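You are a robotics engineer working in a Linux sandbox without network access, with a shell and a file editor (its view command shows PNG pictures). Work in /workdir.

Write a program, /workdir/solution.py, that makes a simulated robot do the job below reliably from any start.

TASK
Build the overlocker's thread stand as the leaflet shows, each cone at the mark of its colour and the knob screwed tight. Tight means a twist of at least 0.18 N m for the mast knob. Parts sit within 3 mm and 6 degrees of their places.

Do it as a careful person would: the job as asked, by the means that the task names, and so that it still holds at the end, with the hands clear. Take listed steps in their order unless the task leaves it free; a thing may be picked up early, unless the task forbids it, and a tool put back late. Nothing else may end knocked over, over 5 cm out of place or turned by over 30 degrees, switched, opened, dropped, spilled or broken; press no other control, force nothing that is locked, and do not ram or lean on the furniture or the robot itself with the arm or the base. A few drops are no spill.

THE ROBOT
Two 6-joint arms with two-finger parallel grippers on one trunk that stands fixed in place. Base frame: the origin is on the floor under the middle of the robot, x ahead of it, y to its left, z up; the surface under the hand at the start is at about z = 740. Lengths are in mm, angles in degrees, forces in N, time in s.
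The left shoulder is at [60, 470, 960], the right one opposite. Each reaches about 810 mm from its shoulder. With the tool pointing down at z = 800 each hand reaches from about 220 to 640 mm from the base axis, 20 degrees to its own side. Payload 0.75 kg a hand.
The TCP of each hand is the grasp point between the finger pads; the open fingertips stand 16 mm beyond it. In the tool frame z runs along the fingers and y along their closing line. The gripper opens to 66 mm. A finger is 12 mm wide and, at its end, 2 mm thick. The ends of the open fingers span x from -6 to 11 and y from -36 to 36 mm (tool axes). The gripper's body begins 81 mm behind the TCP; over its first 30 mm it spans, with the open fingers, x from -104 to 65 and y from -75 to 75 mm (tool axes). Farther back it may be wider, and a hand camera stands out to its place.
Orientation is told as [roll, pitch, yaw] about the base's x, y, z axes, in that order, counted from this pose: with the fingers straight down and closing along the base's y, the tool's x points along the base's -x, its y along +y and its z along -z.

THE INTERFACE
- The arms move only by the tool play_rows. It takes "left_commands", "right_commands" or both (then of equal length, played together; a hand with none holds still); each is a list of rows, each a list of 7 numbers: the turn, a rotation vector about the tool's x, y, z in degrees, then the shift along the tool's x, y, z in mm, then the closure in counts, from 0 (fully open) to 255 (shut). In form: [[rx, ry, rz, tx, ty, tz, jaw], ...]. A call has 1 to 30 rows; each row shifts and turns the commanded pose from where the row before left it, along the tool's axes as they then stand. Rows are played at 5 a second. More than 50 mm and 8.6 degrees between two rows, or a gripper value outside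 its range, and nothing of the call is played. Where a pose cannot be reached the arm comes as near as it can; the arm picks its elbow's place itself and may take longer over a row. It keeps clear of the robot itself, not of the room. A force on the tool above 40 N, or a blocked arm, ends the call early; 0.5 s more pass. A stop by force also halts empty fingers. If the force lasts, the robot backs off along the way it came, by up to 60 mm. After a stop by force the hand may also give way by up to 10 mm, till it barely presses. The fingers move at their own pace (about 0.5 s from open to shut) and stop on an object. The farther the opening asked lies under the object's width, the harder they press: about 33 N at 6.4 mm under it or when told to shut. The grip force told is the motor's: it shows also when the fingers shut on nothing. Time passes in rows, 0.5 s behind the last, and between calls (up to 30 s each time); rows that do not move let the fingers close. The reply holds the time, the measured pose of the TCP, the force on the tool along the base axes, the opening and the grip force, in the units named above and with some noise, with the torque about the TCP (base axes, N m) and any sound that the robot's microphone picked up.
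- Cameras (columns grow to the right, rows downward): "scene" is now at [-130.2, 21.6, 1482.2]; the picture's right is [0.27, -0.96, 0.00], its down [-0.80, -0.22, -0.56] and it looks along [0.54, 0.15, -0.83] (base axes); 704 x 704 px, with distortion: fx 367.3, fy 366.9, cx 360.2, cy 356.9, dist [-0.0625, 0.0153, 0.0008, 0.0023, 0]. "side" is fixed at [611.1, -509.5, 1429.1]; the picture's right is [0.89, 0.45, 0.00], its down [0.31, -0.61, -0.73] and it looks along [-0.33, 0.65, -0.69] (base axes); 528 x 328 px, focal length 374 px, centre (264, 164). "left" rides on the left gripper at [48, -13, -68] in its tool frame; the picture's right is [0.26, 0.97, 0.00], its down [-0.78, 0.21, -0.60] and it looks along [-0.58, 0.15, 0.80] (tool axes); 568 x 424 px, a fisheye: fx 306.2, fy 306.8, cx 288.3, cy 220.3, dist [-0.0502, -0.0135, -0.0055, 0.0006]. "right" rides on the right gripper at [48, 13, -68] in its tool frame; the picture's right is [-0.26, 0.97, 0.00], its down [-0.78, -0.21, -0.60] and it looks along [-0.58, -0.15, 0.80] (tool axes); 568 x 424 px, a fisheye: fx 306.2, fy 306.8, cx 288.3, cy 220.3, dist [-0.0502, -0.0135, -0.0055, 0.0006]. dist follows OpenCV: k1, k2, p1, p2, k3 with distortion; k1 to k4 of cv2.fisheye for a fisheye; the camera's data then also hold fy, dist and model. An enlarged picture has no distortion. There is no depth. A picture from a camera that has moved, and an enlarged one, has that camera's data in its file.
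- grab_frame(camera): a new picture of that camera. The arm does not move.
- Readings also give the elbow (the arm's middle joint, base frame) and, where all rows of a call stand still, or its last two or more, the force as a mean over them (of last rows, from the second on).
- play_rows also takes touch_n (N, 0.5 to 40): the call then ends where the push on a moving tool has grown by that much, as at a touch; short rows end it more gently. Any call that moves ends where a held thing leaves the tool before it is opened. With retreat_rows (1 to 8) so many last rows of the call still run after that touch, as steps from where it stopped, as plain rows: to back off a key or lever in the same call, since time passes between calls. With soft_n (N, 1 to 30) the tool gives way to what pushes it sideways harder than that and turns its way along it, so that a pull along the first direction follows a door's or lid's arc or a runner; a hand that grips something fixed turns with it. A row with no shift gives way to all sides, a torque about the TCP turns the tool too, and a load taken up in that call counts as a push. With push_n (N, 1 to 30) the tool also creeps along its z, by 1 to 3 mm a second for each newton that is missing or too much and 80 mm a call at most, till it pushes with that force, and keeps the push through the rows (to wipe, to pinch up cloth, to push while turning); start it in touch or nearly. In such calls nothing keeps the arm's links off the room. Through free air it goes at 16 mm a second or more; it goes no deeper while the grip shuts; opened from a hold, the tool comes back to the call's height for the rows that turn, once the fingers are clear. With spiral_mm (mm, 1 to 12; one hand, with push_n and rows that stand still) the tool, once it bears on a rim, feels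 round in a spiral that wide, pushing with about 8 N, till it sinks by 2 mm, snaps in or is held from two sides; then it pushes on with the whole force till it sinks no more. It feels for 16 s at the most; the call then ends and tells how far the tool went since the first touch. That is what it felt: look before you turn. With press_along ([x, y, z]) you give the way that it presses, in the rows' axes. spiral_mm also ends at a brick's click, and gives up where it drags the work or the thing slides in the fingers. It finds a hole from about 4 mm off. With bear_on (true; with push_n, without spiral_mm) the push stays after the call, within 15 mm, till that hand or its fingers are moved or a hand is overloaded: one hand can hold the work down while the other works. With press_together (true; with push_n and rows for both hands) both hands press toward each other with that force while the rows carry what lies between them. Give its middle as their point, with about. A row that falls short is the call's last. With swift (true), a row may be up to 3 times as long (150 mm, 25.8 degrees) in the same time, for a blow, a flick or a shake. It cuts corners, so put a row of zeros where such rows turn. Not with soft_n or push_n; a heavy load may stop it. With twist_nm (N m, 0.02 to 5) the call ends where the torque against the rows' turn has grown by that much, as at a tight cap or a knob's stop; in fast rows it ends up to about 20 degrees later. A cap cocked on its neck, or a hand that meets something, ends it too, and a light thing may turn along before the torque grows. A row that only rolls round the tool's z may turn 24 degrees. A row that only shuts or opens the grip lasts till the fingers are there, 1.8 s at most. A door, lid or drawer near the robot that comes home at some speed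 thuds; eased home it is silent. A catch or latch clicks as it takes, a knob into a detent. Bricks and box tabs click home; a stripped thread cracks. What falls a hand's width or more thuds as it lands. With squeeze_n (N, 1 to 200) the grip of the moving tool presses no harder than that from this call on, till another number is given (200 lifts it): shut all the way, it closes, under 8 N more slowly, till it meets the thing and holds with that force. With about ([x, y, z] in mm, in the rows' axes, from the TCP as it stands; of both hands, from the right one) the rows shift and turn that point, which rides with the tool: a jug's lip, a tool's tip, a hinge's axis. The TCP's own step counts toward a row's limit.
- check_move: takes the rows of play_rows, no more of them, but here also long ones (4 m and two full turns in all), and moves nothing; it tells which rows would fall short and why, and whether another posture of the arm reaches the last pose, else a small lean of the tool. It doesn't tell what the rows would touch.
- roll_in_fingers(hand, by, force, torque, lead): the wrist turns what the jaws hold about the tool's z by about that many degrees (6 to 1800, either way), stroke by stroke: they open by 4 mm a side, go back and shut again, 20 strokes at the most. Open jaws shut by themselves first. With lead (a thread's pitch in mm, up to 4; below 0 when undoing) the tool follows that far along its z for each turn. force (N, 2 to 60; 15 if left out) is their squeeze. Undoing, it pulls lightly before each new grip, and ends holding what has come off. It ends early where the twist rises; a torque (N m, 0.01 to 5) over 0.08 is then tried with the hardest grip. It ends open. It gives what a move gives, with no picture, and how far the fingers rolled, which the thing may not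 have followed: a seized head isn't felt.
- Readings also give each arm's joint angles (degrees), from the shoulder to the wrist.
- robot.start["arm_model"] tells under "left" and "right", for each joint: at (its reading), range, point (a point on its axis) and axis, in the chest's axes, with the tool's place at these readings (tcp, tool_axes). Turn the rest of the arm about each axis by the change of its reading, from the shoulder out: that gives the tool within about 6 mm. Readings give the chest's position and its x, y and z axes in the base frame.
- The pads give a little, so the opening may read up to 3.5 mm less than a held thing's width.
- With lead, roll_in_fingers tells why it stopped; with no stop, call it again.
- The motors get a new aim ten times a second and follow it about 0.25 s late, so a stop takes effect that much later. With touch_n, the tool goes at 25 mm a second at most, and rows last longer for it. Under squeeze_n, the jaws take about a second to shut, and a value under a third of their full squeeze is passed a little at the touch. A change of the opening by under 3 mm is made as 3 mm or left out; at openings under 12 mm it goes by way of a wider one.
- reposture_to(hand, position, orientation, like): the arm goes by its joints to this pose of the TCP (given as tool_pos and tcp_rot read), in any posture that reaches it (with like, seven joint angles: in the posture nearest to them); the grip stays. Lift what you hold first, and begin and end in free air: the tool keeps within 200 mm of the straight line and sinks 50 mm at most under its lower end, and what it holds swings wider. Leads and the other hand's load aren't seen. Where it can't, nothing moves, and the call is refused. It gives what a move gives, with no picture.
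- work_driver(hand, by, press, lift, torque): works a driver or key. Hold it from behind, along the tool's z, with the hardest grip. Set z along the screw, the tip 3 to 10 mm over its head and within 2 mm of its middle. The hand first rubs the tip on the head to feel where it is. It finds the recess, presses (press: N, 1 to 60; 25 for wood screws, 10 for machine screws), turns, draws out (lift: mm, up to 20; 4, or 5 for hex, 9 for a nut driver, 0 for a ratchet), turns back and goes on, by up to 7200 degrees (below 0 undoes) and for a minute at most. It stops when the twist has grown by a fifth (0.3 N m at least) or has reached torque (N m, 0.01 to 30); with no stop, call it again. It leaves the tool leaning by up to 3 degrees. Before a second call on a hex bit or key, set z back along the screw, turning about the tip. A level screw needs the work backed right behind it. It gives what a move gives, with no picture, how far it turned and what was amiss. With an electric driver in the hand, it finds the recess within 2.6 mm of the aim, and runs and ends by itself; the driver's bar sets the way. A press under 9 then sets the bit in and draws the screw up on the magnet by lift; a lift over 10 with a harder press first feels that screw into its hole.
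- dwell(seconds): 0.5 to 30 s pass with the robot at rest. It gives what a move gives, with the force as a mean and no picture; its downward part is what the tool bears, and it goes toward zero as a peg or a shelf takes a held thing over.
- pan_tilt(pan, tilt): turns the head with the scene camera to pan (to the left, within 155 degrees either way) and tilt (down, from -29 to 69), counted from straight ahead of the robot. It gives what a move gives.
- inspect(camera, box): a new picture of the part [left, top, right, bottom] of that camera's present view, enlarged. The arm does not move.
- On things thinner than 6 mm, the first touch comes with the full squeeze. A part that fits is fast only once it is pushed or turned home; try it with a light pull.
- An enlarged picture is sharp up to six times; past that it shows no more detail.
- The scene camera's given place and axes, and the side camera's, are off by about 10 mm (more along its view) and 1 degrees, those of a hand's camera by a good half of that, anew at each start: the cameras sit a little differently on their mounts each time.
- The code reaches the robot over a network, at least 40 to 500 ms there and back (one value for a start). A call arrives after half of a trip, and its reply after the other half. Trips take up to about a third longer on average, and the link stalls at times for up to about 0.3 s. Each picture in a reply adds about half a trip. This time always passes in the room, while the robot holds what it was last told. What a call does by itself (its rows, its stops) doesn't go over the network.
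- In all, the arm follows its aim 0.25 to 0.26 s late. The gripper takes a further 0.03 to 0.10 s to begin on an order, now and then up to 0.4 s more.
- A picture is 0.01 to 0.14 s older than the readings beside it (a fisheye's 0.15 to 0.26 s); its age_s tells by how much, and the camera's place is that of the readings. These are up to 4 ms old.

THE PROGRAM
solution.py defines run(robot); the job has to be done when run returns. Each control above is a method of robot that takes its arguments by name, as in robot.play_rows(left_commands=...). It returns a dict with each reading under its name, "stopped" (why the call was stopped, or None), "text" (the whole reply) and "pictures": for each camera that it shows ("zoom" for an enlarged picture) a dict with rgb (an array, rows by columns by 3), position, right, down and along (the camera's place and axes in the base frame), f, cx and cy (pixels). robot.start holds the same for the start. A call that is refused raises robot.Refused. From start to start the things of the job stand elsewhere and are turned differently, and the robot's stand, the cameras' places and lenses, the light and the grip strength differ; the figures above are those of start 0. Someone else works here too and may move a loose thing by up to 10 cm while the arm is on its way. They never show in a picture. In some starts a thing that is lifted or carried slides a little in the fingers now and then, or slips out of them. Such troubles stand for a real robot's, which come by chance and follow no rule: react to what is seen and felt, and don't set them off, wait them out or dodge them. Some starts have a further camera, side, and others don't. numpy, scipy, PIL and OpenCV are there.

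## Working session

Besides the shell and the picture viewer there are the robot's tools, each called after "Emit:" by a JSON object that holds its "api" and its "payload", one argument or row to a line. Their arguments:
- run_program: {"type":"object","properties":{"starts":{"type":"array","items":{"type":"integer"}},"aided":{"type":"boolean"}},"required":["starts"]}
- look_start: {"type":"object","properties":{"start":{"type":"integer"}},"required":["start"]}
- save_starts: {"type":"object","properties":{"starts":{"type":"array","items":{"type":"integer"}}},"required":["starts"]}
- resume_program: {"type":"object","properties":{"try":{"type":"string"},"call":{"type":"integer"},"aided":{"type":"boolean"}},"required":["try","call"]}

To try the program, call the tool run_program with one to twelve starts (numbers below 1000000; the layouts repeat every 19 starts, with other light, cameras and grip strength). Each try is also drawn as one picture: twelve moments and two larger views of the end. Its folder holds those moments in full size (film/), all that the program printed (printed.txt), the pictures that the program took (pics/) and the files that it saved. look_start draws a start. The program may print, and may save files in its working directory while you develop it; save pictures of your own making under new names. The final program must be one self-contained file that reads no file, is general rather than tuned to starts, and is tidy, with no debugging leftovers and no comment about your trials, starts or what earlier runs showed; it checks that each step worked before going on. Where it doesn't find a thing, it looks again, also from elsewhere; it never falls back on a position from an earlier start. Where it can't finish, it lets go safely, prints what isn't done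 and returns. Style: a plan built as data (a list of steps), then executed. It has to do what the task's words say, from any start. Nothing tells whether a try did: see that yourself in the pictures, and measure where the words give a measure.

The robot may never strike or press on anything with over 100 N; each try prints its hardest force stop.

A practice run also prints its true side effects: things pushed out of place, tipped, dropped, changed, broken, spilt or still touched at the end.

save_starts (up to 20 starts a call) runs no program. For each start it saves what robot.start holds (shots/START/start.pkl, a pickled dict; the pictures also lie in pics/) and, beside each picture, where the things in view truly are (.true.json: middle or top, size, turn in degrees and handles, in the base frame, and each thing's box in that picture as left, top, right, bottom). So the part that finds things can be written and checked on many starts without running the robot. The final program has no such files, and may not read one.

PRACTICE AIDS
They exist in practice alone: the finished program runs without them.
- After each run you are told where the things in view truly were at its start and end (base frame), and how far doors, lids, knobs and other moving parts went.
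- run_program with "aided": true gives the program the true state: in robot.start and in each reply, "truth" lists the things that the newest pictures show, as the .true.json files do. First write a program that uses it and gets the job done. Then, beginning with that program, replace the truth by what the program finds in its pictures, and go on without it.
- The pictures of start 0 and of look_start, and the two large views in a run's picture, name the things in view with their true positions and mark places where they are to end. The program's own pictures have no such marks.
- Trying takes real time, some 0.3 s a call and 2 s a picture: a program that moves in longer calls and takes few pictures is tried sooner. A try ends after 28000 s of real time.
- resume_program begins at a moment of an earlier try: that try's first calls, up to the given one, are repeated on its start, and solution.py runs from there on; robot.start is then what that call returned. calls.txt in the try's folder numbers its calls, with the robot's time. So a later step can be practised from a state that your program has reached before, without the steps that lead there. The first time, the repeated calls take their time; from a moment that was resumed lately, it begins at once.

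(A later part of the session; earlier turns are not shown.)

```bash
cd /workdir; ls; wc -l src/*.py; cat src/d_arm.py
```

```text
dev
pics
runs
shots
solution.py
src
start0
  115 src/a_geom.py
  236 src/b_vision.py
  194 src/c_shapes.py
  200 src/d_arm.py
   96 src/e_calib.py
  116 src/f_scene.py
  254 src/g_parts.py
  249 src/h_cell.py
  354 src/i_handling.py
  248 src/j_job.py
 2062 total
# ---------------------------------------------------------------- the arms

JOINTS = [0, 1, 3, 4, 5, 6]
DROOP = np.array([0, 0.85, 0.4, 2.2, 1.05, 0])
FRICTION = np.array([0.14, 0.4, 0.38, 0.13, 0.16, 0.15])


class Setback(Exception):
    """Something went wrong that another attempt may put right."""


class Arm:
    """One arm: its kinematics, its calibration, and moves that allow for the joints' friction."""

    def __init__(self, robot, side):
        self.robot, self.side = robot, side
        start, model = robot.start, robot.start["arm_model"][side]
        points, axes = np.array(model["point"])[JOINTS], np.array(model["axis"])[JOINTS]
        self.limits = np.array(model["range"])[JOINTS]
        self.shoulder = points[1] + start["chest position"]
        self.sense = np.sign(axes[0, 2])
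        self.upper, self.fore = size(points[2] - points[1]), size(points[4] - points[2])
        self.hand = size(model["tcp"] - points[4])
        self.crook = angle(points[2] - points[1], Z) - model["at"][1]
        self.offsets = np.zeros(6)
        self.read(start)
        self.told_mount = inv(self.fk(self.q)) @ View(start["pictures"][side]).told
        self.mount = self.told_mount
        self.forget_aim()
        self.bias = np.zeros(6)
        self.opening = OPEN
        self.load = None

    def order(self, control, **arguments):
        try:
            self.read(control(**arguments))
        except self.robot.Refused as refusal:
            self.forget_aim()
            raise Setback(f"the {self.side} arm refused a move ({refusal})") from refusal

    def read(self, reply):
        turns = reply[self.side + "_tcp_rot"]
        R = rot(turns[2] * Z) @ rot(turns[1] * Y) @ rot(turns[0] * X) @ rot(180 * Y)
        self.q = self.ik(pose(R, reply[self.side + "_tool_pos"]), strict=False)
        self.width = reply[self.side + "_gripper_width"]
        self.grip = reply[self.side + "_finger_force"]
        self.force = np.array(reply[self.side + "_force"])
        self.reply = reply

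    def skeleton(self, q):
        """The elbow, the wrist and the tool's pose at these joint angles."""
        waist = rot(self.sense * q[0] * Z)
        elbow = self.shoulder + self.upper * (waist @ rot((q[1] + self.crook) * Y))[:, 2]
        forearm = waist @ rot((q[1] + q[2]) * Y)
        wrist = elbow + self.fore * forearm[:, 2]
        R = forearm @ rot(self.sense * q[3] * Z) @ rot(q[4] * Y) @ rot(self.sense * q[5] * Z)
        return elbow, wrist, pose(R, wrist + self.hand * R[:, 2])

    def fk(self, q):
        return self.skeleton(q)[2]

    def ik(self, T, strict=True):
        """The joint angles for a pose, or None where it is not well within reach."""
        wrist = T[:3, 3] - self.hand * T[:3, 2] - self.shoulder
        cosine = (wrist @ wrist - self.upper ** 2 - self.fore ** 2) / (2 * self.upper * self.fore)
        if strict and cosine > 0.975:
            return None
        bend = np.arccos(np.clip(cosine, -1, 1))
        rise = np.arctan2(self.fore * np.sin(bend), self.upper + self.fore * np.cos(bend))
        pitch = angle(wrist, Z) - np.degrees(rise)
        R = (rot(heading(wrist) * Z) @ rot((pitch + np.degrees(bend)) * Y)).T @ T[:3, :3]
        q = np.array([heading(wrist), pitch - self.crook, np.degrees(bend) + self.crook,
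                      heading(R[:, 2]), angle(R[:, 2], Z), heading([-R[2, 0], R[2, 1]])])
        q[[0, 3, 5]] *= self.sense
        margin = np.array([5, 4, 4, 12, 6, 8])
        within = (q > self.limits[:, 0] + margin).all() and (q < self.limits[:, 1] - margin).all()
        return q if not strict or (within and q[4] > 18) else None

    @property
    def joints(self):
        """The true joint angles."""
        return self.q + self.offsets

    @property
    def T(self):
        """The tool's true pose."""
        return self.fk(self.joints)

    @property
    def correction(self):
        """What takes the camera's told pose to its true one."""
        return self.T @ self.mount @ inv(self.fk(self.q) @ self.told_mount)

    def balls(self, q, gripper):
        """The forearm and the gripper, given as balls in the tool's frame, at these joint angles."""
        elbow, wrist, T = self.skeleton(q)
        return np.vstack([np.c_[np.linspace(wrist, elbow, 7), np.full(7, 42)],
                          np.c_[at(T, gripper[:, :3]), gripper[:, 3]]])

    def play(self, aims, opening=None, **options):
        """Plays one row towards each aim, given in joint angles as the motors read them."""
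        self.opening = self.opening if opening is None else opening
        jaw = int(round(255 * (1 - np.clip(self.opening / OPEN, 0, 1))))
        last, rows = self.aim, []
        for aim in aims:
            step = gap(self.fk(last), self.fk(aim))
            most = 23.9 if np.allclose(last[:5], aim[:5]) else 8.2
            pieces = int(max(size(step[:3]) / most, size(step[3:]) / 48)) + 1
            poses = [self.fk(q) for q in np.linspace(last, aim, pieces + 1)]
            rows += [[*map(float, gap(a, b).round(5)), jaw] for a, b in zip(poses, poses[1:])]
            last = aim
        self.aim = np.array(last)
        for first in range(0, len(rows), 30):
            self.order(self.robot.play_rows, **{self.side + "_commands": rows[first:first + 30]}, **options)
            if self.reply["stopped"] or "out of reach" in self.reply["text"]:
                self.forget_aim()
                return self.reply["stopped"] or "out of reach"
        return None

    def find_aim(self):
        """In free air, gives the motors a known aim again."""
        position, turns = self.reply[self.side + "_tool_pos"], self.reply[self.side + "_tcp_rot"]
        self.read(self.reply)
        self.aim, self.lost, self.bias = self.q.copy(), False, np.zeros(6)
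        with suppress(Setback):
            self.order(self.robot.reposture_to, hand=self.side, position=position, orientation=turns,
                       like=self.reply[self.side + "_joint angles"])

    def forget_aim(self):
        self.aim, self.lost = self.q.copy(), True

    def lead(self, q, motion):
        """How far the aim has to run ahead of each joint, against gravity and friction, to make this motion."""
        def energy(angles):
            elbow, wrist, T = self.skeleton(angles)
            return np.degrees(elbow[2] + 2 * wrist[2] + T[2, 3]) / 1000

        torque = jacobian(energy, q)[1]
        friction = FRICTION + [0, 0.42 * abs(torque[1]), 0, 0, 0, 0]
        return self.bias + DROOP * torque + friction * np.clip(motion / 0.04, -1, 1)

    def follow(self, path, opening=None, learn=True, **options):
        """Runs through true joint angles, a row for each, and learns from how far it falls short."""
        path = np.array(path) - self.offsets
        motions = np.diff(np.vstack([self.q, path]), axis=0)
        aims = [q + self.lead(q, motion) for q, motion in zip(path, motions)]
        stopped = self.play(aims + aims[-1:], opening, **options)
        if learn and not stopped:
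            miss = size(gap(self.fk(path[-1]), self.fk(self.q)))
            self.bias = self.bias + (path[-1] - self.q) * 0.7 / max(1, miss / 4)
        return stopped

    def rest(self, opening=None, rows=1, **options):
        """Takes the strain off the joints, so that they do not creep, and sets the fingers."""
        return self.play([self.q + self.lead(self.q, np.zeros(6))] * rows, opening, **options)

    def roll(self, to, step, **options):
        """Turns the last joint alone to an angle, counted clockwise."""
        goal = np.r_[self.aim[:5], to * self.sense]
        return self.play(np.linspace(self.aim, goal, int(size(goal - self.aim) / step) + 2)[1:], **options)

    def straight(self, goal, step=30.0, start=None):
        """Joint angles along the straight way to a pose, or None where it leaves the reach."""
        path = [self.joints if start is None else start]
        T = self.fk(path[0])
        way = gap(T, goal)
        count = int(max(size(way[3:]) / step, size(way[:3]) / min(6.0, step / 2))) + 1
        for k in range(1, count + 1):
            q = self.ik(between(T, goal, k / count), strict=k == count)
            if q is None or np.abs(q - path[-1]).max() > 30:
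                return None
            path.append(q)
        return path[1:]

    def sweep(self, start, end, step=42.0):
        """Joint angles along the straight way between two postures, eased at both ends."""
        poses = [self.fk(q) for q in np.linspace(start, end, 9)]
        ways = np.array([gap(a, b) for a, b in zip(poses, poses[1:])])
        rows = 8 * max(np.linalg.norm(ways[:, 3:], axis=1).max() / step,
                       np.linalg.norm(ways[:, :3], axis=1).max() / 7.2, np.abs(end - start).max() / 100)
        speeds = np.r_[0.5, np.ones(int(rows)), 0.5]
        return [start + (end - start) * share for share in np.cumsum(speeds) / speeds.sum()]

    def slide(self, goal, step=30.0, learn=True):
        """Moves the tool straight to a pose."""
        path = self.straight(goal, step)
        if path is None:
            raise Setback(f"the {self.side} arm cannot reach its goal")
        return self.follow(path, learn=learn)

    def settle(self, goal, tolerance, tries, point=(0, 0, 0), slack=1.0, learn=True):
        """Corrects the pose until a point that rides with the tool is in place; its height may be slacker."""
        miss, stopped = np.inf, None
        for attempt in range(tries + 1):
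            before, miss = miss, size((at(goal, point) - at(self.T, point)) / (1, 1, slack))
            if miss < tolerance or attempt == tries or stopped or miss > max(5, 0.8 * before):
                return miss
            stopped = self.slide(goal, learn=learn)
```

```bash
cd /workdir; cat src/i_handling.py
```

```text
# ---------------------------------------------------------------- handling the parts

BACK = 70.0
FINGERTIPS = np.array([3.5, 0, 12])


@dataclass
class Hold:
    """A way for a hand to be on a part: the tool's pose in the part's frame, and the opening to get there."""

    cost: float
    grip: np.ndarray = None
    opening: float = OPEN


def opening_for(kind, grip, play=10):
    return min(OPEN, kind.width(inv(grip)) + play)


def best_hold(scene, arm, part, T, grip, rise, taking=False):
    """The best turn of a grip about the axis of a part at T, from where it is to go up by rise."""
    steps = [shift(-back * Z) for back in (0, 12, 24, 45, BACK)[:5 if taking else 3]]
    options = []
    for turn in part.kind.turns:
        turned_grip = pose(rot(turn * Z)) @ grip
        tool = T @ turned_grip
        if tool[2, 2] < 0.05 and abs(tool[2, 1]) < 0.45:
            poses = [tool @ step for step in steps] + [shift(share * rise * Z) @ tool for share in (0.2, 0.5, 1)]
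            qs = [arm.ik(poses[k]) for k in (0, len(steps) - 1, -1)]
            if all(q is not None for q in qs) and np.ptp(qs, axis=0).max() < 60:
                jinx = sum(8 * np.exp(-(size(gap(tool, other)) / 25) ** 2) for other in part.failed if taking)
                options.append((max(strain(arm, q) for q in qs) + 3 * abs(tool[2, 1]) + jinx, turned_grip, poses))
    best, things = Hold(np.inf), scene.things(part)
    floor = -10 if part.holder else min(0, room(as_balls(at(T, part.shape.hull)), scene.ground())) + 0.2
    for play, risk in ((18, 0), (10, 7)) if taking else ((10, 0),):
        opening = opening_for(part.kind, grip, play)
        gripper = gripper_balls(opening)
        for cost, turned_grip, poses in sorted(options, key=lambda option: option[0]):
            if cost + risk + 14 / FAR >= best.cost:
                break
            balls = np.array([np.c_[at(each, gripper[:, :3]), gripper[:, 3]] for each in poses])
            free = room(balls, things).min()
            if free > 2 and cost + risk + 14 / free < best.cost and room(balls[0], scene.ground()) > floor:
                best = Hold(cost + risk + 14 / free, turned_grip, opening)
    return best


def carry_plan(scene, arms, part, T, goal, rise, spare=()):
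    """The cost, the arm and the hold by which a part at T best gets to the goal in one go; or None."""
    plans = []
    for arm, (rank, grip) in product(arms, enumerate([*part.kind.grips, *spare])):
        cost = 0.15 * rank
        if not plans or cost < min(plans, key=lambda plan: plan[0])[0]:
            take = best_hold(scene, arm, part, T, grip, 35, True)
            if take.grip is not None:
                cost += take.cost + best_hold(scene, arm, part, goal, grip, rise).cost
                if cost < np.inf:
                    plans.append((cost, arm, take))
    return min(plans, key=lambda plan: plan[0], default=None)


def ways_out(scene, part):
    """The shifts along the ground that would give a part more room, or tip the bar off its edge; best first."""
    skin, things = as_balls(at(part.T, part.shape.skin)), scene.things(part) + [(BASE, scene.stand)]
    least = min(0, room(skin, things + scene.ground())) - 1
    tipping = part.T[:3, 2] * (part.kind is BARS)

    def gain(way):
        moved = np.array([skin + np.r_[share * way + Z, 0] for share in (0, 0.3, 0.6, 1)])
        before, after = room(moved[[0, -1], :, None], things).mean(1)
        passable = room(moved, things + scene.ground()).min() > least and on_table(scene, part.middle + way)
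        return after - before - size(way) / 30 + min(abs(way @ tipping), 25) if passable else 0

    ways = [(gain(way), way) for length in (12, 25, 40, 60) for way in length * ring(24, -7.5) @ scene.stand[:3, :3].T]
    return [way for gain, way in sorted(ways, key=lambda found: -found[0]) if gain > 0]


def drag_plan(scene, arms, part):
    """The arm, the hold of its shut fingers on top of a part, and the shift by which to drag it; or None."""
    depth = (part.shape.distance(at(inv(part.T), part.middle + np.outer(range(60), Z))) < 0).sum()
    gripper, things = gripper_balls(0), scene.things(part) + scene.ground()
    for way in ways_out(scene, part)[:12]:
        plans = []
        for arm, yaw, tilt in product(arms, range(0, 360, 30), both(20, 40)):
            tool = pose(rot(yaw * Z), part.middle) @ grip(depth + 1, 0, tilt)
            qs = [arm.ik(each) for each in (tool, tool @ shift(-BACK * Z), shift(way - 5 * Z) @ tool)]
            if all(q is not None for q in qs) and np.ptp(qs, axis=0).max() < 60:
                free = room(np.array([arm.balls(q, gripper) for q in qs]), things).min()
                if free > 3:
                    plans.append((strain(arm, qs[0]) + abs(tilt) / 30 + 14 / free, arm, inv(part.T) @ tool))
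        if plans:
            cost, arm, tool = min(plans, key=lambda plan: plan[0])
            return arm, Hold(cost, tool, 0), way
    return None


def free_spots(scene, part, near):
    """Places on the bare board or table with room for a part, the handiest first."""
    radius = part.shape.half.max()
    spots = at(scene.stand, grid(np.arange(-195, 150, 15), span(520, 15), (0,)))
    spots[:, 2] = ground_level(scene, spots)
    rims = spots[:, None] + (radius + 2) * ring(12)
    spots = spots[(np.ptp(ground_level(scene, rims), axis=1) == 0) & on_table(scene, spots)
                  & (spots[:, 2] < scene.stand[2, 3] - 5)]
    column = np.c_[np.outer((5, 25, 60, 90), Z), np.full(4, radius)]
    free = room(as_balls(spots)[:, None] + column, scene.things(part))
    return spots[free > 12][np.argsort(near(spots[free > 12]) + 300 / free[free > 12])]


class Handler:
    """Takes parts up, carries them, and puts them down or into their places."""

    def __init__(self, cell):
        self.cell, self.scene, self.arms = cell, cell.scene, cell.arms

    def plan(self, part, goal, rise):
        """The arm and the hold for the next leg, and its end if that is not the goal; empty if none will do."""
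        direct = carry_plan(self.scene, self.arms, part, part.T, goal, rise)
        best = (*direct, None) if direct else (np.inf,)
        if best[0] > 9:
            for via in self.stopovers(part, goal):
                first = carry_plan(self.scene, self.arms, part, part.T, via, 35, part.kind.spare)
                cost = max(first[0], self.onward_cost(part, via, goal, rise)) + 3 if first else np.inf
                if cost < best[0]:
                    best = (cost, *first[1:], via)
                    if cost < 11:
                        break
        return best[1:]

    def onward_cost(self, part, T, goal, rise):
        """The cost of getting a part from T to the goal, or else of standing it upright where it lies."""
        direct = carry_plan(self.scene, self.arms, part, T, goal, rise)
        if direct or T[2, 2] > 0.7 or part.kind is MASTS:
            return direct[0] if direct else np.inf
        upright = laid(self.scene, part.shape, np.eye(3), at(T, part.shape.middle))
        righting = carry_plan(self.scene, self.arms, part, T, upright, 35, part.kind.spare)
        return righting[0] + 4 if righting else np.inf

    def stopovers(self, part, goal):
        """Poses in which a part may be put down on its way, to be taken anew."""
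        giver, taker = [min(self.arms, key=lambda arm: size(point - arm.shoulder)) for point in (part.middle, goal[:3, 3])]

        def near(spots):
            reaches = [np.linalg.norm((spots - arm.shoulder)[:, :2], axis=1) for arm in (giver, taker)]
            return np.maximum(np.max(reaches, axis=0), 420) + 0.1 * np.linalg.norm(spots - part.middle, axis=1)

        if isinstance(part.shape, Prism):
            yield from (T for T in on_rests(self.scene, part.kind) if vacant(self.scene, part.shape, T))
        chosen = []
        for spot in free_spots(self.scene, part, near):
            if all(size(spot - other) > 35 for other in chosen) and len(chosen) < 10:
                inward = rot((heading(taker.shoulder - spot) + both(50, 100)[len(chosen) % 5]) * Z)
                chosen.append(spot)
                for lean in part.kind.leans[:1 + (angle(part.T[:3, 2], Z) > 45 and part.kind is not BARS)]:
                    yield laid(self.scene, part.shape, inward @ rot(lean * Y), spot)

    def reach(self, arm, part, hold):
        """Brings the fingers to their hold on a part; False if it turns out to lie otherwise than planned."""
        planned = part.T @ hold.grip
        part.failed += (planned,)
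        self.cell.move(arm, arm.ik(planned @ shift(-BACK * Z), strict=False), OPEN)
        arm.rest()
        self.cell.observe(arm, part)
        tool = part.T @ hold.grip
        change = gap(planned, tool)
        if size(change[:3]) > 7 or size(change[3:]) > 6:
            part.failed = part.failed[:-1]
            return False
        balls = np.array([arm.balls(arm.ik(tool @ shift(-back * Z), strict=False), gripper_balls(hold.opening))
                          for back in (0, 15, 35)])
        if not part.sure or room(balls, self.scene.things(part)).min() < -1:
            return False
        arm.rest(hold.opening)
        self.carry(arm, tool @ shift(-14 * Z), 20)
        arm.settle(tool @ shift(-10 * Z), 1.5, 2, slack=2)
        self.carry(arm, tool, 5)
        if arm.settle(tool, 1.5, 2) > 4:
            raise Setback(f"the fingers did not get to the {part.kind.name}")
        return True

    def drag(self, part):
        """Drags a part that cannot be taken up towards open ground, under the tips of the shut fingers."""
        plan = drag_plan(self.scene, self.arms, part)
        if not plan:
            part.sure = 1
            raise Setback("there is no way to carry it")
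        arm, hold, way = plan
        if self.reach(arm, part, hold):
            pressed = shift(-5.5 * Z) @ part.T @ hold.grip
            part.T, part.sure = shift(way) @ part.T, 1
            self.carry(arm, pressed, 3, free=False)
            self.carry(arm, shift(way) @ pressed, 5, free=False)
            self.withdraw(arm)

    def take(self, arm, part, squeeze):
        """Shuts the fingers on a part, which centres it between them."""
        arm.rest(0, 5, squeeze_n=squeeze)
        kind, held = part.kind, inv(arm.T) @ part.T
        if not 0.58 * kind.width(held) < arm.width < kind.width(held) + 4:
            part.sure = 0
            raise Setback(f"the fingers missed the {kind.name}")
        between_fingers = at(held, at(inv(held), FINGERTIPS)[2] * Z)
        if isinstance(part.shape, Prism):
            face = held[:3, np.abs(held[1, :3]).argmax()]
            held = turned(held, swing(face, np.sign(face[1]) * Y), between_fingers)
        part.holder, part.held, arm.load = arm, shift(-between_fingers[1] * Y) @ held, part

    def carry(self, arm, tool, step, free=True):
        """Moves the tool straight; only a move through free air tells of the joints' friction."""
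        if arm.slide(tool, step, learn=free):
            raise Setback(f"the {arm.side} arm was stopped")

    def holds(self, arm):
        """Whether the arm still has its load; if not, the part counts as lost."""
        part = arm.load
        if part and arm.width < 0.45 * part.kind.width(part.held):
            self.let_go(arm)
            part.sure = 0
        return arm.load is not None

    def let_go(self, arm):
        part = arm.load
        part.T, part.holder, arm.load = arm.T @ part.held, None, None

    def measure(self, arm, pushed=False):
        """Measures how the part sits in the hand, and improves the calibration on the stand.

        A push along its axis may have slid the part that way or turned it on the pads, but not moved it across.
        """
        cell, part = self.cell, arm.load
        view = cell.picture(arm)
        cell.mask(arm, view, part)
        tool, shape = arm.T, part.kind.outline_in_hand(part.held, arm.width)
        pivot, expected = tool @ shift(FINGERTIPS), tool @ part.held
        spread = (0.7, 3, 0.7, 0.25, 0.7, 2) if pushed else (0.7, 0.7, 0.7, 1.5, 0.7, 1.5)
        seen = fit([view], shape, expected, spread, 12, pivot @ pose(rot(heading(part.held[2::-2, 2]) * Y)), 0.7)
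        sightings = [(merit(seen) + 0.06, seen)]
        for turn, slid in [(0, 2)] + [(turn, 11) for turn in both(10, 20, 32)]:
            guess = turned(expected, rot(turn * tool[:3, 1]), pivot[:3, 3])
            shifts = grid(span(slid, 1), (0,), span(slid, 1)) @ tool[:3, :3].T
            guess = best_shift(view, shape, guess, shifts, 2.5).T
            seen = fit([view], shape, guess, (2, 6, 2, 3, 1, 3), 12, pivot, 0.7)
            sightings.append((merit(seen) - 0.005 * size(gap(inv(pivot) @ expected, inv(pivot) @ seen.T)), seen))
            if max(belief for belief, _ in sightings) > 0.66:
                break
        belief, seen = max(sightings, key=lambda sighting: sighting[0])
        if belief < 0.4 or not self.holds(arm):
            raise Setback(f"the {part.kind.name} does not show in the hand")
        part.held = inv(tool) @ seen.T
        cell.sight_stand(arm, view)
        return view

    def lined_up(self, arm, goal):
        """The tool's pose that has the part at the goal, with the least turn."""
        part = arm.load
        now = arm.T @ part.held
        R = swing(now[:3, 2], goal[:3, 2]) @ now[:3, :3]
        if isinstance(part.shape, Prism):
            period = 360 / len(part.kind.turns)
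            R = rot(-wrap(heading(goal[:3, :3].T @ R[:, 0]), period) * goal[:3, 2]) @ R
        return pose(R, goal[:3, 3]) @ inv(part.held)

    def hover(self, arm, place, rise):
        """Carries the part to rise over its place, and measures it there."""
        part = arm.load
        for _ in range(3):
            held = part.held
            hold = best_hold(self.scene, arm, part, place(), inv(held), rise)
            if hold.grip is None:
                raise Setback(f"the {part.kind.name} sits badly in the hand")
            self.cell.move(arm, arm.ik(shift(rise * Z) @ place() @ hold.grip))
            arm.rest()
            self.measure(arm)
            if size(gap(held, part.held)[:3]) < 6:
                return

    def set_down(self, arm, T):
        """Puts the part down on the table in this pose."""
        local = inv(self.scene.stand) @ T
        self.hover(arm, lambda: self.scene.stand @ local, 35)
        self.seat(arm, self.lined_up(arm, self.scene.stand @ local))
        self.release(arm)

    def put_away(self, arm):
        """Puts the part back where it lay, or on a free spot, if need be turned as the hand can manage."""
        part = arm.load
        now = arm.T @ part.held
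        spots = [part.T, *self.stopovers(part, now)]
        spots += [laid(self.scene, part.shape, R, at(T, part.shape.middle))
                  for R in (now[:3, :3], tool_turn(0) @ part.held[:3, :3]) for T in spots]
        for T in spots:
            if best_hold(self.scene, arm, part, T, inv(part.held), 35).grip is not None:
                with suppress(Setback):
                    return self.set_down(arm, T)
                if not self.holds(arm):
                    return
        raise Setback(f"there is no place to put the {part.kind.name} down")

    def seat(self, arm, tool):
        """Lowers the load, the last of the way slowly, until it or the hand comes to the ground."""
        free = room(arm.balls(arm.ik(tool, strict=False), gripper_balls(arm.width)), self.scene.ground())
        tool = shift(-min(free, 1.5) * Z) @ tool
        if arm.T[2, 3] > tool[2, 3] + 13:
            self.carry(arm, shift(9.5 * Z) @ tool, 12)
        arm.slide(tool, 4, learn=False)

    def release(self, arm):
        part = arm.load
        arm.rest(opening_for(part.kind, inv(part.held)), 2)
        self.let_go(arm)
        self.withdraw(arm)

    def lower_until_touch(self, arm):
        path = arm.straight(shift((self.scene.stand[2, 3] + TABLE_TOP - arm.T[2, 3]) * Z) @ arm.T, 4)
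        if path:
            arm.follow(path, learn=False, touch_n=8)

    def back_off(self, arm):
        """Opens an empty hand and draws it back, if it is close to anything."""
        balls = arm.balls(arm.joints, gripper_balls(arm.width))
        if room(balls, self.scene.things() + self.scene.ground()) < 20:
            arm.rest(max(arm.opening, min(OPEN, arm.width + 12)), 2)
            self.withdraw(arm)

    def withdraw(self, arm):
        tool = arm.T
        for back, step in ((20, 8), (BACK, 25), (45, 25)):
            if arm.ik(tool @ shift(-back * Z)) is not None and gap(tool, arm.T)[5] > 10 - back:
                arm.slide(tool @ shift(-back * Z), step, learn=False)

    def mate(self, arm, place, depth, test):
        """Lowers the part test mm into its place, which is depth deep, trying anew where it catches."""
        part = arm.load
        self.hover(arm, place, depth + 14)
        first = part.held
        for offset in [np.zeros(3)] * 2 + list(1.3 * ring(6)[[0, 3, 1, 4, 2, 5]]) + list(2.4 * ring(6)):
            tool = shift(offset) @ self.lined_up(arm, place())
            self.carry(arm, shift((depth + 7) * Z) @ tool, 6)
            self.carry(arm, shift((depth + 4) * Z) @ tool, 6)
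            if arm.settle(shift((depth + 3) * Z) @ tool, 0.8, 3, part.held[:3, 3], slack=3) > 4:
                raise Setback(f"the {arm.side} arm is held up")
            self.carry(arm, shift((depth - test) * Z) @ tool, 3, free=False)
            self.measure(arm, pushed=True)
            axis, foot = (inv(place()) @ arm.T @ part.held)[:3, 2:].T
            if foot[2] < depth - test + 3 and size(foot[:2]) < 5 and angle(axis, Z) < 12:
                return
            self.carry(arm, shift((depth + 12 - foot[2]) * Z) @ arm.T, 8, free=False)
            if size(gap(first, part.held)[:3]) > 12:
                raise Setback(f"the {part.kind.name} has turned in the hand")
            arm.rest()
            self.measure(arm, pushed=True)
        raise Setback(f"the {part.kind.name} does not go in")
```

```bash
cd /workdir; cat src/j_job.py; cat src/h_cell.py
```

```text
# ---------------------------------------------------------------- the job

STROKE, PLAY = 160.0, 8.3
SNUG, TIGHT = 0.2, 0.3
CLEAR_OF_KNOB = 48.0
STOCK = [*CONES.values(), KNOBS, *[PADS] * 4, BARS, *[INSERTS] * 4, MASTS]


@dataclass
class Step:
    """A part goes down by depth to its place, y along the stand and z over its base.

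    It has found its way in once it is test deep, and is to end within slack of its place.
    """

    kind: Kind
    y: float
    z: float
    depth: float
    test: float = 8.0
    slack: float = 3.0


BAR_STEP = Step(BARS, 0, 190, 23, 17, 8)


def plan_for(colours):
    """The leaflet's steps, for the colours of the marks at the spindles."""
    return ([Step(PADS, y, 0, SPINDLE_TOP) for y in SPINDLES]
            + [Step(INSERTS, y, PAD.height, SPINDLE_TOP - PAD.height) for y in SPINDLES]
            + [Step(CONES[colour], y, PAD.height, SPINDLE_TOP - PAD.height) for y, colour in zip(SPINDLES, colours)]
            + [Step(MASTS, 0, 0, SOCKET_TOP), BAR_STEP, Step(KNOBS, 0, 202, 11, 5.5)])


class Fitter(Handler):
    """Carries out the steps of the plan."""

    def __init__(self, cell):
        super().__init__(cell)
        self.bar = next(part for part in self.scene.parts if part.kind is BARS)
        self.lean = np.zeros(3)

    def place(self, step):
        return self.scene.base @ shift((0, step.y, step.z))

    def off_place(self, part, step):
        """Where a part is, seen from the step's place."""
        return (inv(self.place(step)) @ (part.holder.T @ part.held if part.holder else part.T))[:3, 3]

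    def on_stud(self, part, step):
        x, y, z = self.off_place(part, step)
        return part.kind is KNOBS and np.hypot(x, y) < 9 and abs(z) < step.depth + 5

    def advance(self, step):
        """Takes the step's part one leg on; True once it is in its place."""
        loose = self.cell.survey(step.kind)
        if self.on_stud(loose[0], step):
            return self.tighten(loose[0], step)
        leg = self.choose(loose, step)
        if not leg:
            self.drag(min(loose, key=lambda part: len(part.failed)))
            return False
        part, arm, hold, via = leg
        if not self.reach(arm, part, hold):
            return False
        self.take(arm, part, part.kind.squeeze)
        self.lift(arm, step)
        part.failed = ()
        if via is not None:
            self.set_down(arm, via)
            return False
        self.mate(arm, lambda: self.place(step) @ shift(self.lean), step.depth, step.test)
        if step.kind is KNOBS:
            arm.roll(STROKE, 15, twist_nm=SNUG)
            self.release(arm)
            return False
        self.seat(arm, self.lined_up(arm, self.place(step)))
        self.release(arm)
        return self.confirm(part, step, arm)

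    def choose(self, loose, step):
        """One of the loose parts, and the arm, the hold and the stopover for its next leg; or None."""
        for part in sorted(loose, key=lambda part: (size(self.off_place(part, step)[:2]) > 35,
                                                    size(part.middle - self.arms[0].shoulder))):
            leg = self.plan(part, self.place(step), step.depth + 14)
            if leg:
                return part, *leg
        return None

    def lift(self, arm, step):
        """Lifts the load off the table, or out of its place."""
        foot = self.off_place(arm.load, step)
        rise = step.depth + 14 - foot[2] if size(foot[:2]) < 20 else min(35, OVERHEAD - arm.T[2, 3])
        if rise > 0:
            self.carry(arm, shift(rise * Z) @ arm.T, 12, free=False)

    def measure(self, arm, pushed=False):
        """Also measures, for the knob, how far the mast's top leans in the play of its socket."""
        view = super().measure(arm, pushed)
        if arm.load.kind is KNOBS:
            seen = self.sight(arm, self.bar, self.place(BAR_STEP), view)
            self.lean = gap(self.place(BAR_STEP), seen.T)[3:] * (1, 1, 0) * seen.good(0.7)
        return view

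    def tighten(self, knob, step):
        """Turns the knob down its thread, stroke by stroke, until it is down and stands up to a firm twist."""
        arm = min(self.arms, key=lambda arm: size(knob.middle - arm.shoulder))
        over = arm.ik(shift(28 * Z) @ self.place(step) @ KNOBS.grips[0], strict=False)
        self.cell.move(arm, np.r_[over[:5], arm.joints[5]], CLEAR_OF_KNOB)
        arm.rest()
        resisted, restarts = False, 0
        for _ in range(18):
            self.locate_knob(arm, knob, step)
            if resisted and self.off_place(knob, step)[2] > 4 and restarts < 2:
                restarts += 1
                self.regrip(arm, knob, step, STROKE, 15)
                arm.roll(-STROKE, 15)
            else:
                self.regrip(arm, knob, step, -STROKE, 200 if resisted else 15)
                if resisted and "torque" in (arm.roll(70 - STROKE, 2, twist_nm=TIGHT) or ""):
                    return self.square_up(arm, step)
            resisted = arm.roll(STROKE, 15, twist_nm=SNUG)
            arm.rest(CLEAR_OF_KNOB, 3)
            self.let_go(arm)
        raise Setback("it does not come tight")

    def locate_knob(self, arm, knob, step):
        seen = self.sight(arm, knob, self.place(step) @ shift(np.clip(self.off_place(knob, step)[2], 0, 6) * Z))
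        if not seen.good(0.55, 12):
            knob.sure = 0
            raise Setback("it is not on its stud")
        knob.T = self.place(step) @ shift(np.clip(gap(self.place(step), seen.T)[3:], (-6, -6, 0), (6, 6, 7)))

    def regrip(self, arm, knob, step, turn, squeeze):
        """Turns the open fingers to the start of a stroke, and shuts them on the knob again."""
        arm.roll(turn, 23.5)
        upright = swing(arm.T[:3, 2], -Z) @ arm.T[:3, :3]
        arm.settle(pose(upright, at(knob.T, KNOBS.grips[0][:3, 3])), 1.5, 3, slack=2)
        self.take(arm, knob, squeeze)
        self.right_mast(arm, step, 1.8)

    def right_mast(self, arm, step, tolerance):
        """Sets the mast upright by the knob."""
        goal = self.place(step) @ shift(min(self.off_place(arm.load, step)[2], 6) * Z)
        arm.settle(self.lined_up(arm, goal), tolerance, 2, arm.load.held[:3, 3], slack=4, learn=False)

    def square_up(self, arm, step):
        """Turns the mast and the bar back from the end of their play, lets go, and checks how they stand."""
        knob = arm.load
        arm.roll(arm.q[5] * arm.sense - PLAY, 2)
        self.right_mast(arm, step, 0.9)
        self.release(arm)
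        arm.rest()
        bar = self.sight(arm, self.bar, self.place(BAR_STEP))
        askew = bar.good() and abs(gap(self.place(BAR_STEP), bar.T)[2]) > 5
        return not askew and self.confirm(knob, step, arm)

    def sight(self, arm, part, T, view=None):
        """Fits a part that should sit on the stand at T, or on a leaning mast near it, to a picture."""
        if view is None:
            view = self.cell.picture(arm)
            self.cell.sight_stand(arm, view)
        self.cell.mask(arm, view, part)
        starts = [T @ pose(rot(turn * Z)) for turn in (range(-10, 7, 2) if part.kind is BARS else (0,))]
        if part.kind in (BARS, KNOBS):
            shifts = grid(span(7, 1), span(7, 1), (0,))
            T = max((best_shift(view, part.shape.outline, start, shifts, 2.5) for start in starts), key=merit).T
        seen = fit([view], part.shape.outline, T, (2, 2, 3, 2, 2, 3), 10, noise=0.7)
        return seen if looks_like(view, self.cell.whites[arm], part.kind, seen.T) else Fit(T)

    def confirm(self, part, step, arm=None):
        """Looks, if need be from several sides, whether the part sits in its place."""
        tried = []
        for _ in range(3):
            arm = arm or self.cell.look_at(at(self.place(step), part.shape.middle), 240, tried)
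            if arm:
                arm.rest()
                seen = self.sight(arm, part, self.place(step))
                off = gap(self.place(step), seen.T)
                part.sure = 2 * seen.good(0.7 if part.kind is MASTS else 0.6)
                part.placed = part.sure > 0 and size(off[3:5]) < step.slack and abs(off[5]) < 3 and size(off[:2]) < 5
                if part.sure:
                    part.T = self.place(step) if part.placed else seen.T
                if part.placed:
                    break
            arm = None
        return part.placed

    def recover(self, step):
        """Frees the hands after a setback; True if the step's part has come to sit in its place."""
        for arm in self.arms:
            arm.bias = np.zeros(6)
            arm.rest()
            if not self.holds(arm):
                self.back_off(arm)
            elif self.on_stud(arm.load, step):
                self.release(arm)
            else:
                self.lift(arm, step)
                self.put_away(arm)
        lost = [part for part in self.scene.known() if part.kind is step.kind and not part.sure]
        return step.kind is not KNOBS and any(size(self.off_place(part, step)[:2]) < 20 and self.confirm(part, step)
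                                              for part in lost)

    def perform(self, step):
        """Works at a step until its part is seen in its place."""
        action = self.advance
        for _ in range(20):
            try:
                if action(step):
                    return
                action = self.advance
            except Setback as setback:
                print(f"{step.kind.name}: {setback}")
                action = self.recover
        raise Setback(f"the {step.kind.name} could not be fitted")

    def clear_hands(self):
        """Lets go of whatever is still held, on the nearest ground, and takes both hands away."""
        for arm in self.arms:
            with suppress(Setback):
                if self.holds(arm):
                    self.put_away(arm)
            with suppress(Setback):
                if self.holds(arm):
                    self.lower_until_touch(arm)
                    self.release(arm)
            with suppress(Setback):
                self.back_off(arm)
                self.cell.park(arm)


def run(robot):
    cell = Cell(robot)
    try:
        cell.prepare(STOCK)
    except Setback as setback:
        print(f"Nothing is built: {setback}.")
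        return
    fitter, plan = Fitter(cell), plan_for(cell.scene.colours)
    try:
        while plan:
            fitter.perform(plan[0])
            plan.pop(0)
        print("The thread stand is built and its knob is tight.")
    except Setback as setback:
        print(f"Stopped: {setback}. Not fitted: {', '.join(step.kind.name for step in plan)}.")
    fitter.clear_hands()
# ---------------------------------------------------------------- looking and moving

OVERHEAD = 905.0
PATIENCE = 36
SAG = np.array([0.3, 0.3, 0.3, 1.2, 1.2, 1.2])
SIDES = {"left": 1, "right": -1}
SURVEY = ((-140, 0), (-110, -290), (30, -330), (-90, 260), (30, 300), (-70, 460), (150, 430),
          (-170, -180), (-60, -470), (40, 0), (150, -400), (-190, 380))


class Cell:
    """The robot at the table: it moves its arms clear of things and keeps the scene up to date."""

    def __init__(self, robot):
        self.robot = robot
        self.arms = [Arm(robot, side) for side in SIDES]
        self.whites = {}
        self.scene = self.calibration = None

    def park(self, arm):
        place = arm.shoulder + [270, -20 * SIDES[arm.side], 110]
        goal = arm.ik(pose(tool_turn(0), place))
        if np.abs(goal - arm.joints).max() > 3:
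            self.travel(arm, goal)

    def travel(self, arm, goal, opening=None):
        if arm.lost:
            arm.find_aim()
        stops = route(self.scene, arm, goal) if self.scene else [goal]
        path = [q for a, b in zip([arm.joints] + stops, stops) for q in arm.sweep(a, b)]
        if arm.follow(path, opening, learn=False):
            raise Setback(f"the {arm.side} arm was stopped on its way")

    def move(self, arm, goal, opening=None):
        """Takes an arm to a posture, with the other one out of its way."""
        self.park(self.arms[arm is self.arms[0]])
        self.travel(arm, goal, opening)

    def picture(self, arm, box=None):
        """A picture from a hand's camera, or an enlarged part of it, in its true place."""
        if box is None:
            picture = self.robot.grab_frame(camera=arm.side)["pictures"][arm.side]
        else:
            picture = self.robot.inspect(camera=arm.side, box=box)["pictures"]["zoom"]
        view = View(picture, arm.correction)
        if box is None:
            arm.q = arm.ik(view.told @ inv(arm.told_mount), strict=False)
        return view

    def mask(self, arm, view, but=None):
        """Notes in a view what the fingers, the platform and the other parts hide."""
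        view.uncover()
        for side in (1, -1):
            view.cover(at(arm.T, finger_points(arm.width, side)), 0, int(view.f[0] / 80))
        if but is not None and but.holder:
            return
        if arm.load:
            view.cover(at(arm.T @ arm.load.held, arm.load.shape.hull), 0, 8)
        edge = PLATFORM.middle + PLATFORM.half * [1, 0, 1]
        for y in span(560, 80):
            view.cover(edge + grid((-150, -50, 0), (y - 40, y, y + 40), (-30, 0)), size(edge + y * Y - view.eye) - 40)
        for part in self.scene.known(but):
            if part.sure:
                view.cover(at(part.T, part.shape.hull))

    def stand_shape(self, eye):
        return stand_outline(eye, self.scene.colours, self.scene.slid)

    def find_stand(self):
        """Looks for the stand with the head, turning it until the stand shows."""
        found = find_stand(View(self.robot.start["pictures"]["scene"]))
        for pan in (20, 0, 40, -20):
            if found:
                break
            for arm in self.arms:
                self.park(arm)
            self.robot.pan_tilt(pan=pan, tilt=52)
            found = find_stand(View(self.robot.grab_frame(camera="scene")["pictures"]["scene"]))
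        if not found:
            raise Setback("the stand is not in sight")
        self.calibration = Calibration(self.arms, found[0])
        self.scene = Scene(self.calibration.stand, found[1])

    def sight_fingers(self, arm):
        """Measures where a hand's camera sits, from the fingers in its picture."""
        view = self.picture(arm)
        view.T = arm.mount

        def shape(_):
            return finger_outline(arm.width)

        rough = best_shift(view, shape, np.eye(4), grid(span(13.5, 1.5), span(12, 1.5), span(18, 2)))
        seen = fit([view], shape, rough.T, (0.6, 0.6, 0.6, 4, 4, 4), 5, view.T)
        if seen.good(0.7, 30):
            self.calibration.add(arm, None, inv(seen.T) @ view.T, seen.information)
        return seen.good(0.7, 30)

    def sight_stand(self, arm, view, doubt=1.0):
        """Improves the calibration from the stand in a hand's picture, and sets the scene as it shows there."""
        self.scene.move_to(self.calibration.stand)
        self.mask(arm, view)
        T = self.scene.stand
        if doubt > 10:
            found = find_stand(view)
            T = found[0] if found else best_shift(view, self.stand_shape, T, grid(*[span(40, 2)] * 2, (0,)), 3).T
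        spread = min(doubt, 8) * np.array([0.25, 0.25, 0.35, 1, 1, 1])
        seen = fit([view], self.stand_shape, T, 3 * spread, 3 + 1.4 * min(doubt, 8), view.T)
        if doubt <= 1 and seen.score < 0.75 and self.base_has_slid(view, seen.score):
            seen = fit([view], self.stand_shape, T, 3 * spread, 4.4, view.T)
        if not (seen.good(0.6, 70) or doubt <= 1 and seen.good(0.78)):
            return False
        camera = inv(seen.T) @ view.T
        self.calibration.add(arm, arm.q, camera, seen.information)
        view.T = arm.correction @ view.told
        rest = gap(inv(self.calibration.stand) @ view.T, camera)
        rest = np.linalg.solve(seen.information + np.diag(1 / SAG ** 2), seen.information @ rest)
        self.scene.move_to(view.T @ nudge(-rest) @ inv(view.T) @ self.calibration.stand)
        if self.whites.get(arm) is None:
            self.whites[arm] = white_of(view, self.scene.stand)
        return True

    def base_has_slid(self, view, score):
        """Notes the base's new place if it fits a view far better there than the stand did, with this score."""
        def shape(eye):
            return base_outline(eye, self.scene.colours)

        scene, shifts = self.scene, grid(span(12, 1.5), span(12, 1.5), (0,))
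        rough = max((best_shift(view, shape, scene.base @ pose(rot(turn * Z)), shifts) for turn in span(6, 1.5)), key=merit)
        seen = fit([view], shape, rough.T, (0.3, 0.3, 2, 3, 3, 1.5), 5)
        way = gap(scene.base, seen.T) * (0, 0, 1, 1, 1, 0)
        slid = seen.good(max(0.75, score + 0.15), 60) and size(way * (0, 0, 2.5, 1, 1, 0)) > 2.5
        if slid:
            scene.slid = scene.slid @ nudge(way)
            for part in scene.parts:
                if part.placed:
                    part.T = scene.base @ inv(scene.base @ nudge(-way)) @ part.T
        return slid

    def calibrate(self, arm, count):
        """Looks at the fingers and the stand from several postures, until the arm is calibrated."""
        tried, fingers, sightings = [], 0, 0
        while (sightings < count or fingers < 2) and len(tried) < count + 5:
            target = at(self.scene.stand, (-20, 0 if arm.side == "left" else -80, 0))
            goal = vantage(self.scene, arm, target, 290 if arm.side == "left" else 380, tried, OVERHEAD)
            if goal is None:
                break
            tried.append(goal)
            self.move(arm, goal, (44, OPEN)[fingers > 0])
            arm.rest()
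            if fingers < 2:
                fingers += self.sight_fingers(arm)
            sightings += self.sight_stand(arm, self.picture(arm), (40, 6, 3)[min(sightings, 2)])
        if sightings < 2 or not fingers:
            raise Setback(f"the {arm.side} hand's camera could not be calibrated")

    def prepare(self, kinds):
        """Finds the stand and calibrates both arms on it; the parts of these kinds are then to be found."""
        for attempts_left in (2, 1, 0):
            try:
                self.find_stand()
                for arm, count in zip(self.arms, (6, 3)):
                    self.calibrate(arm, count)
                self.scene.parts = [Part(kind) for kind in kinds]
                return
            except Setback:
                if not attempts_left:
                    raise

    def observe(self, arm, target=None):
        """Takes a picture and brings the places of the loose parts up to date with it."""
        scene, view = self.scene, self.picture(arm)
        self.sight_stand(arm, view)
        for part in scene.known():
            if not part.placed and size(part.middle - view.eye) < SIGHT:
                self.follow_part(arm, view, part, part is target)
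        for kind in dict.fromkeys(part.kind for part in scene.parts):
            missing = [part for part in scene.parts if part.kind is kind and not part.sure]
            if missing:
                self.mask(arm, view)
                for _, seen in zip(missing, search(scene, view, self.whites[arm], kind)):
                    middle = at(seen.T, kind.shape.middle)
                    part = min((part for part in missing if not part.sure),
                               key=lambda part: np.inf if part.T is None else size(middle - part.middle))
                    part.T, part.sure = seen.T, 1
        return view

    def follow_part(self, arm, view, part, aimed):
        """Fits a known part anew if enough of it is in sight, and notes if it has gone."""
        self.mask(arm, view, part)
        best = 0
        for loose in (False, True):
            seen = fit_resting(self.scene, view, part.kind, part.T, 5 + 3 * loose, loose)
            if not whole(view, part.kind, seen, 0.35 if aimed else 0.75):
                return
            if part.kind is MASTS:
                other = fit_resting(self.scene, view, MASTS, turned(seen.T, rot(180 * Z), part.middle), 5, loose)
                seen = other if other.good(seen.score + 0.08, 0.8 * seen.count) else seen
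            alike = part.sure > 1 and seen.good(0.8) or looks_like(view, self.whites[arm], part.kind, seen.T)
            if seen.good(0.62 if aimed else 0.78) and alike:
                part.T, part.sure = seen.T, part.sure + 1
                return
            best = max(best, seen.score)
        if aimed or part.sure < 2 or best < 0.5:
            part.sure = 0

    def look_at(self, target, distance, tried):
        """Brings a hand's camera over a point, turned unlike the postures tried; None if none can."""
        for arm in sorted(self.arms, key=lambda arm: size(target - arm.shoulder) - 60 * SIDES[arm.side]):
            goal = vantage(self.scene, arm, target, distance, tried, OVERHEAD)
            if goal is not None:
                tried.append(goal)
                self.move(arm, goal, OPEN)
                arm.rest()
                return arm
        tried.append(self.arms[0].joints)
        return None

    def survey(self, kind):
        """The loose parts of a kind, after looking at and for all parts until each has been seen twice."""
        loose, visits = [part for part in self.scene.parts if not part.placed], defaultdict(list)
        while True:
            ready = [part for part in loose if part.kind is kind and part.sure > 1]
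            doubtful = [part for part in loose if part.sure < 2
                        and part.sought < PATIENCE * (2 if part.kind is kind and not ready else 1)]
            if ready and not doubtful:
                return ready
            if not doubtful:
                raise Setback("it is not to be found")
            key, target = self.next_look(doubtful, visits)
            arm = self.look_at(target, max(210, 290 - 35 * len(visits[key])), visits[key])
            if arm:
                self.observe(arm)
            for part in doubtful:
                part.sought = 0 if part.sure > 1 else part.sought + 1
                if part.sure == 1 and len(visits[part]) > 2:
                    part.T, part.sure, visits[part] = None, 0, []

    def next_look(self, doubtful, visits):
        """The part or the spot on the table that is most worth a look, and its place."""
        known = [part for part in doubtful if part.T is not None]
        wanted = [(part.sure, part, part.middle) for part in known]
        if not all(part.sure for part in doubtful):
            for spot in SURVEY:
                place = at(self.scene.stand, (*spot, BOARD_TOP))
                way = min((size(place - part.middle) for part in known if not part.sure), default=0)
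                wanted.append((0.3 + way / 1500, spot, place))
        return min(wanted, key=lambda want: want[0] + 2 * len(visits[want[1]]))[1:]
```

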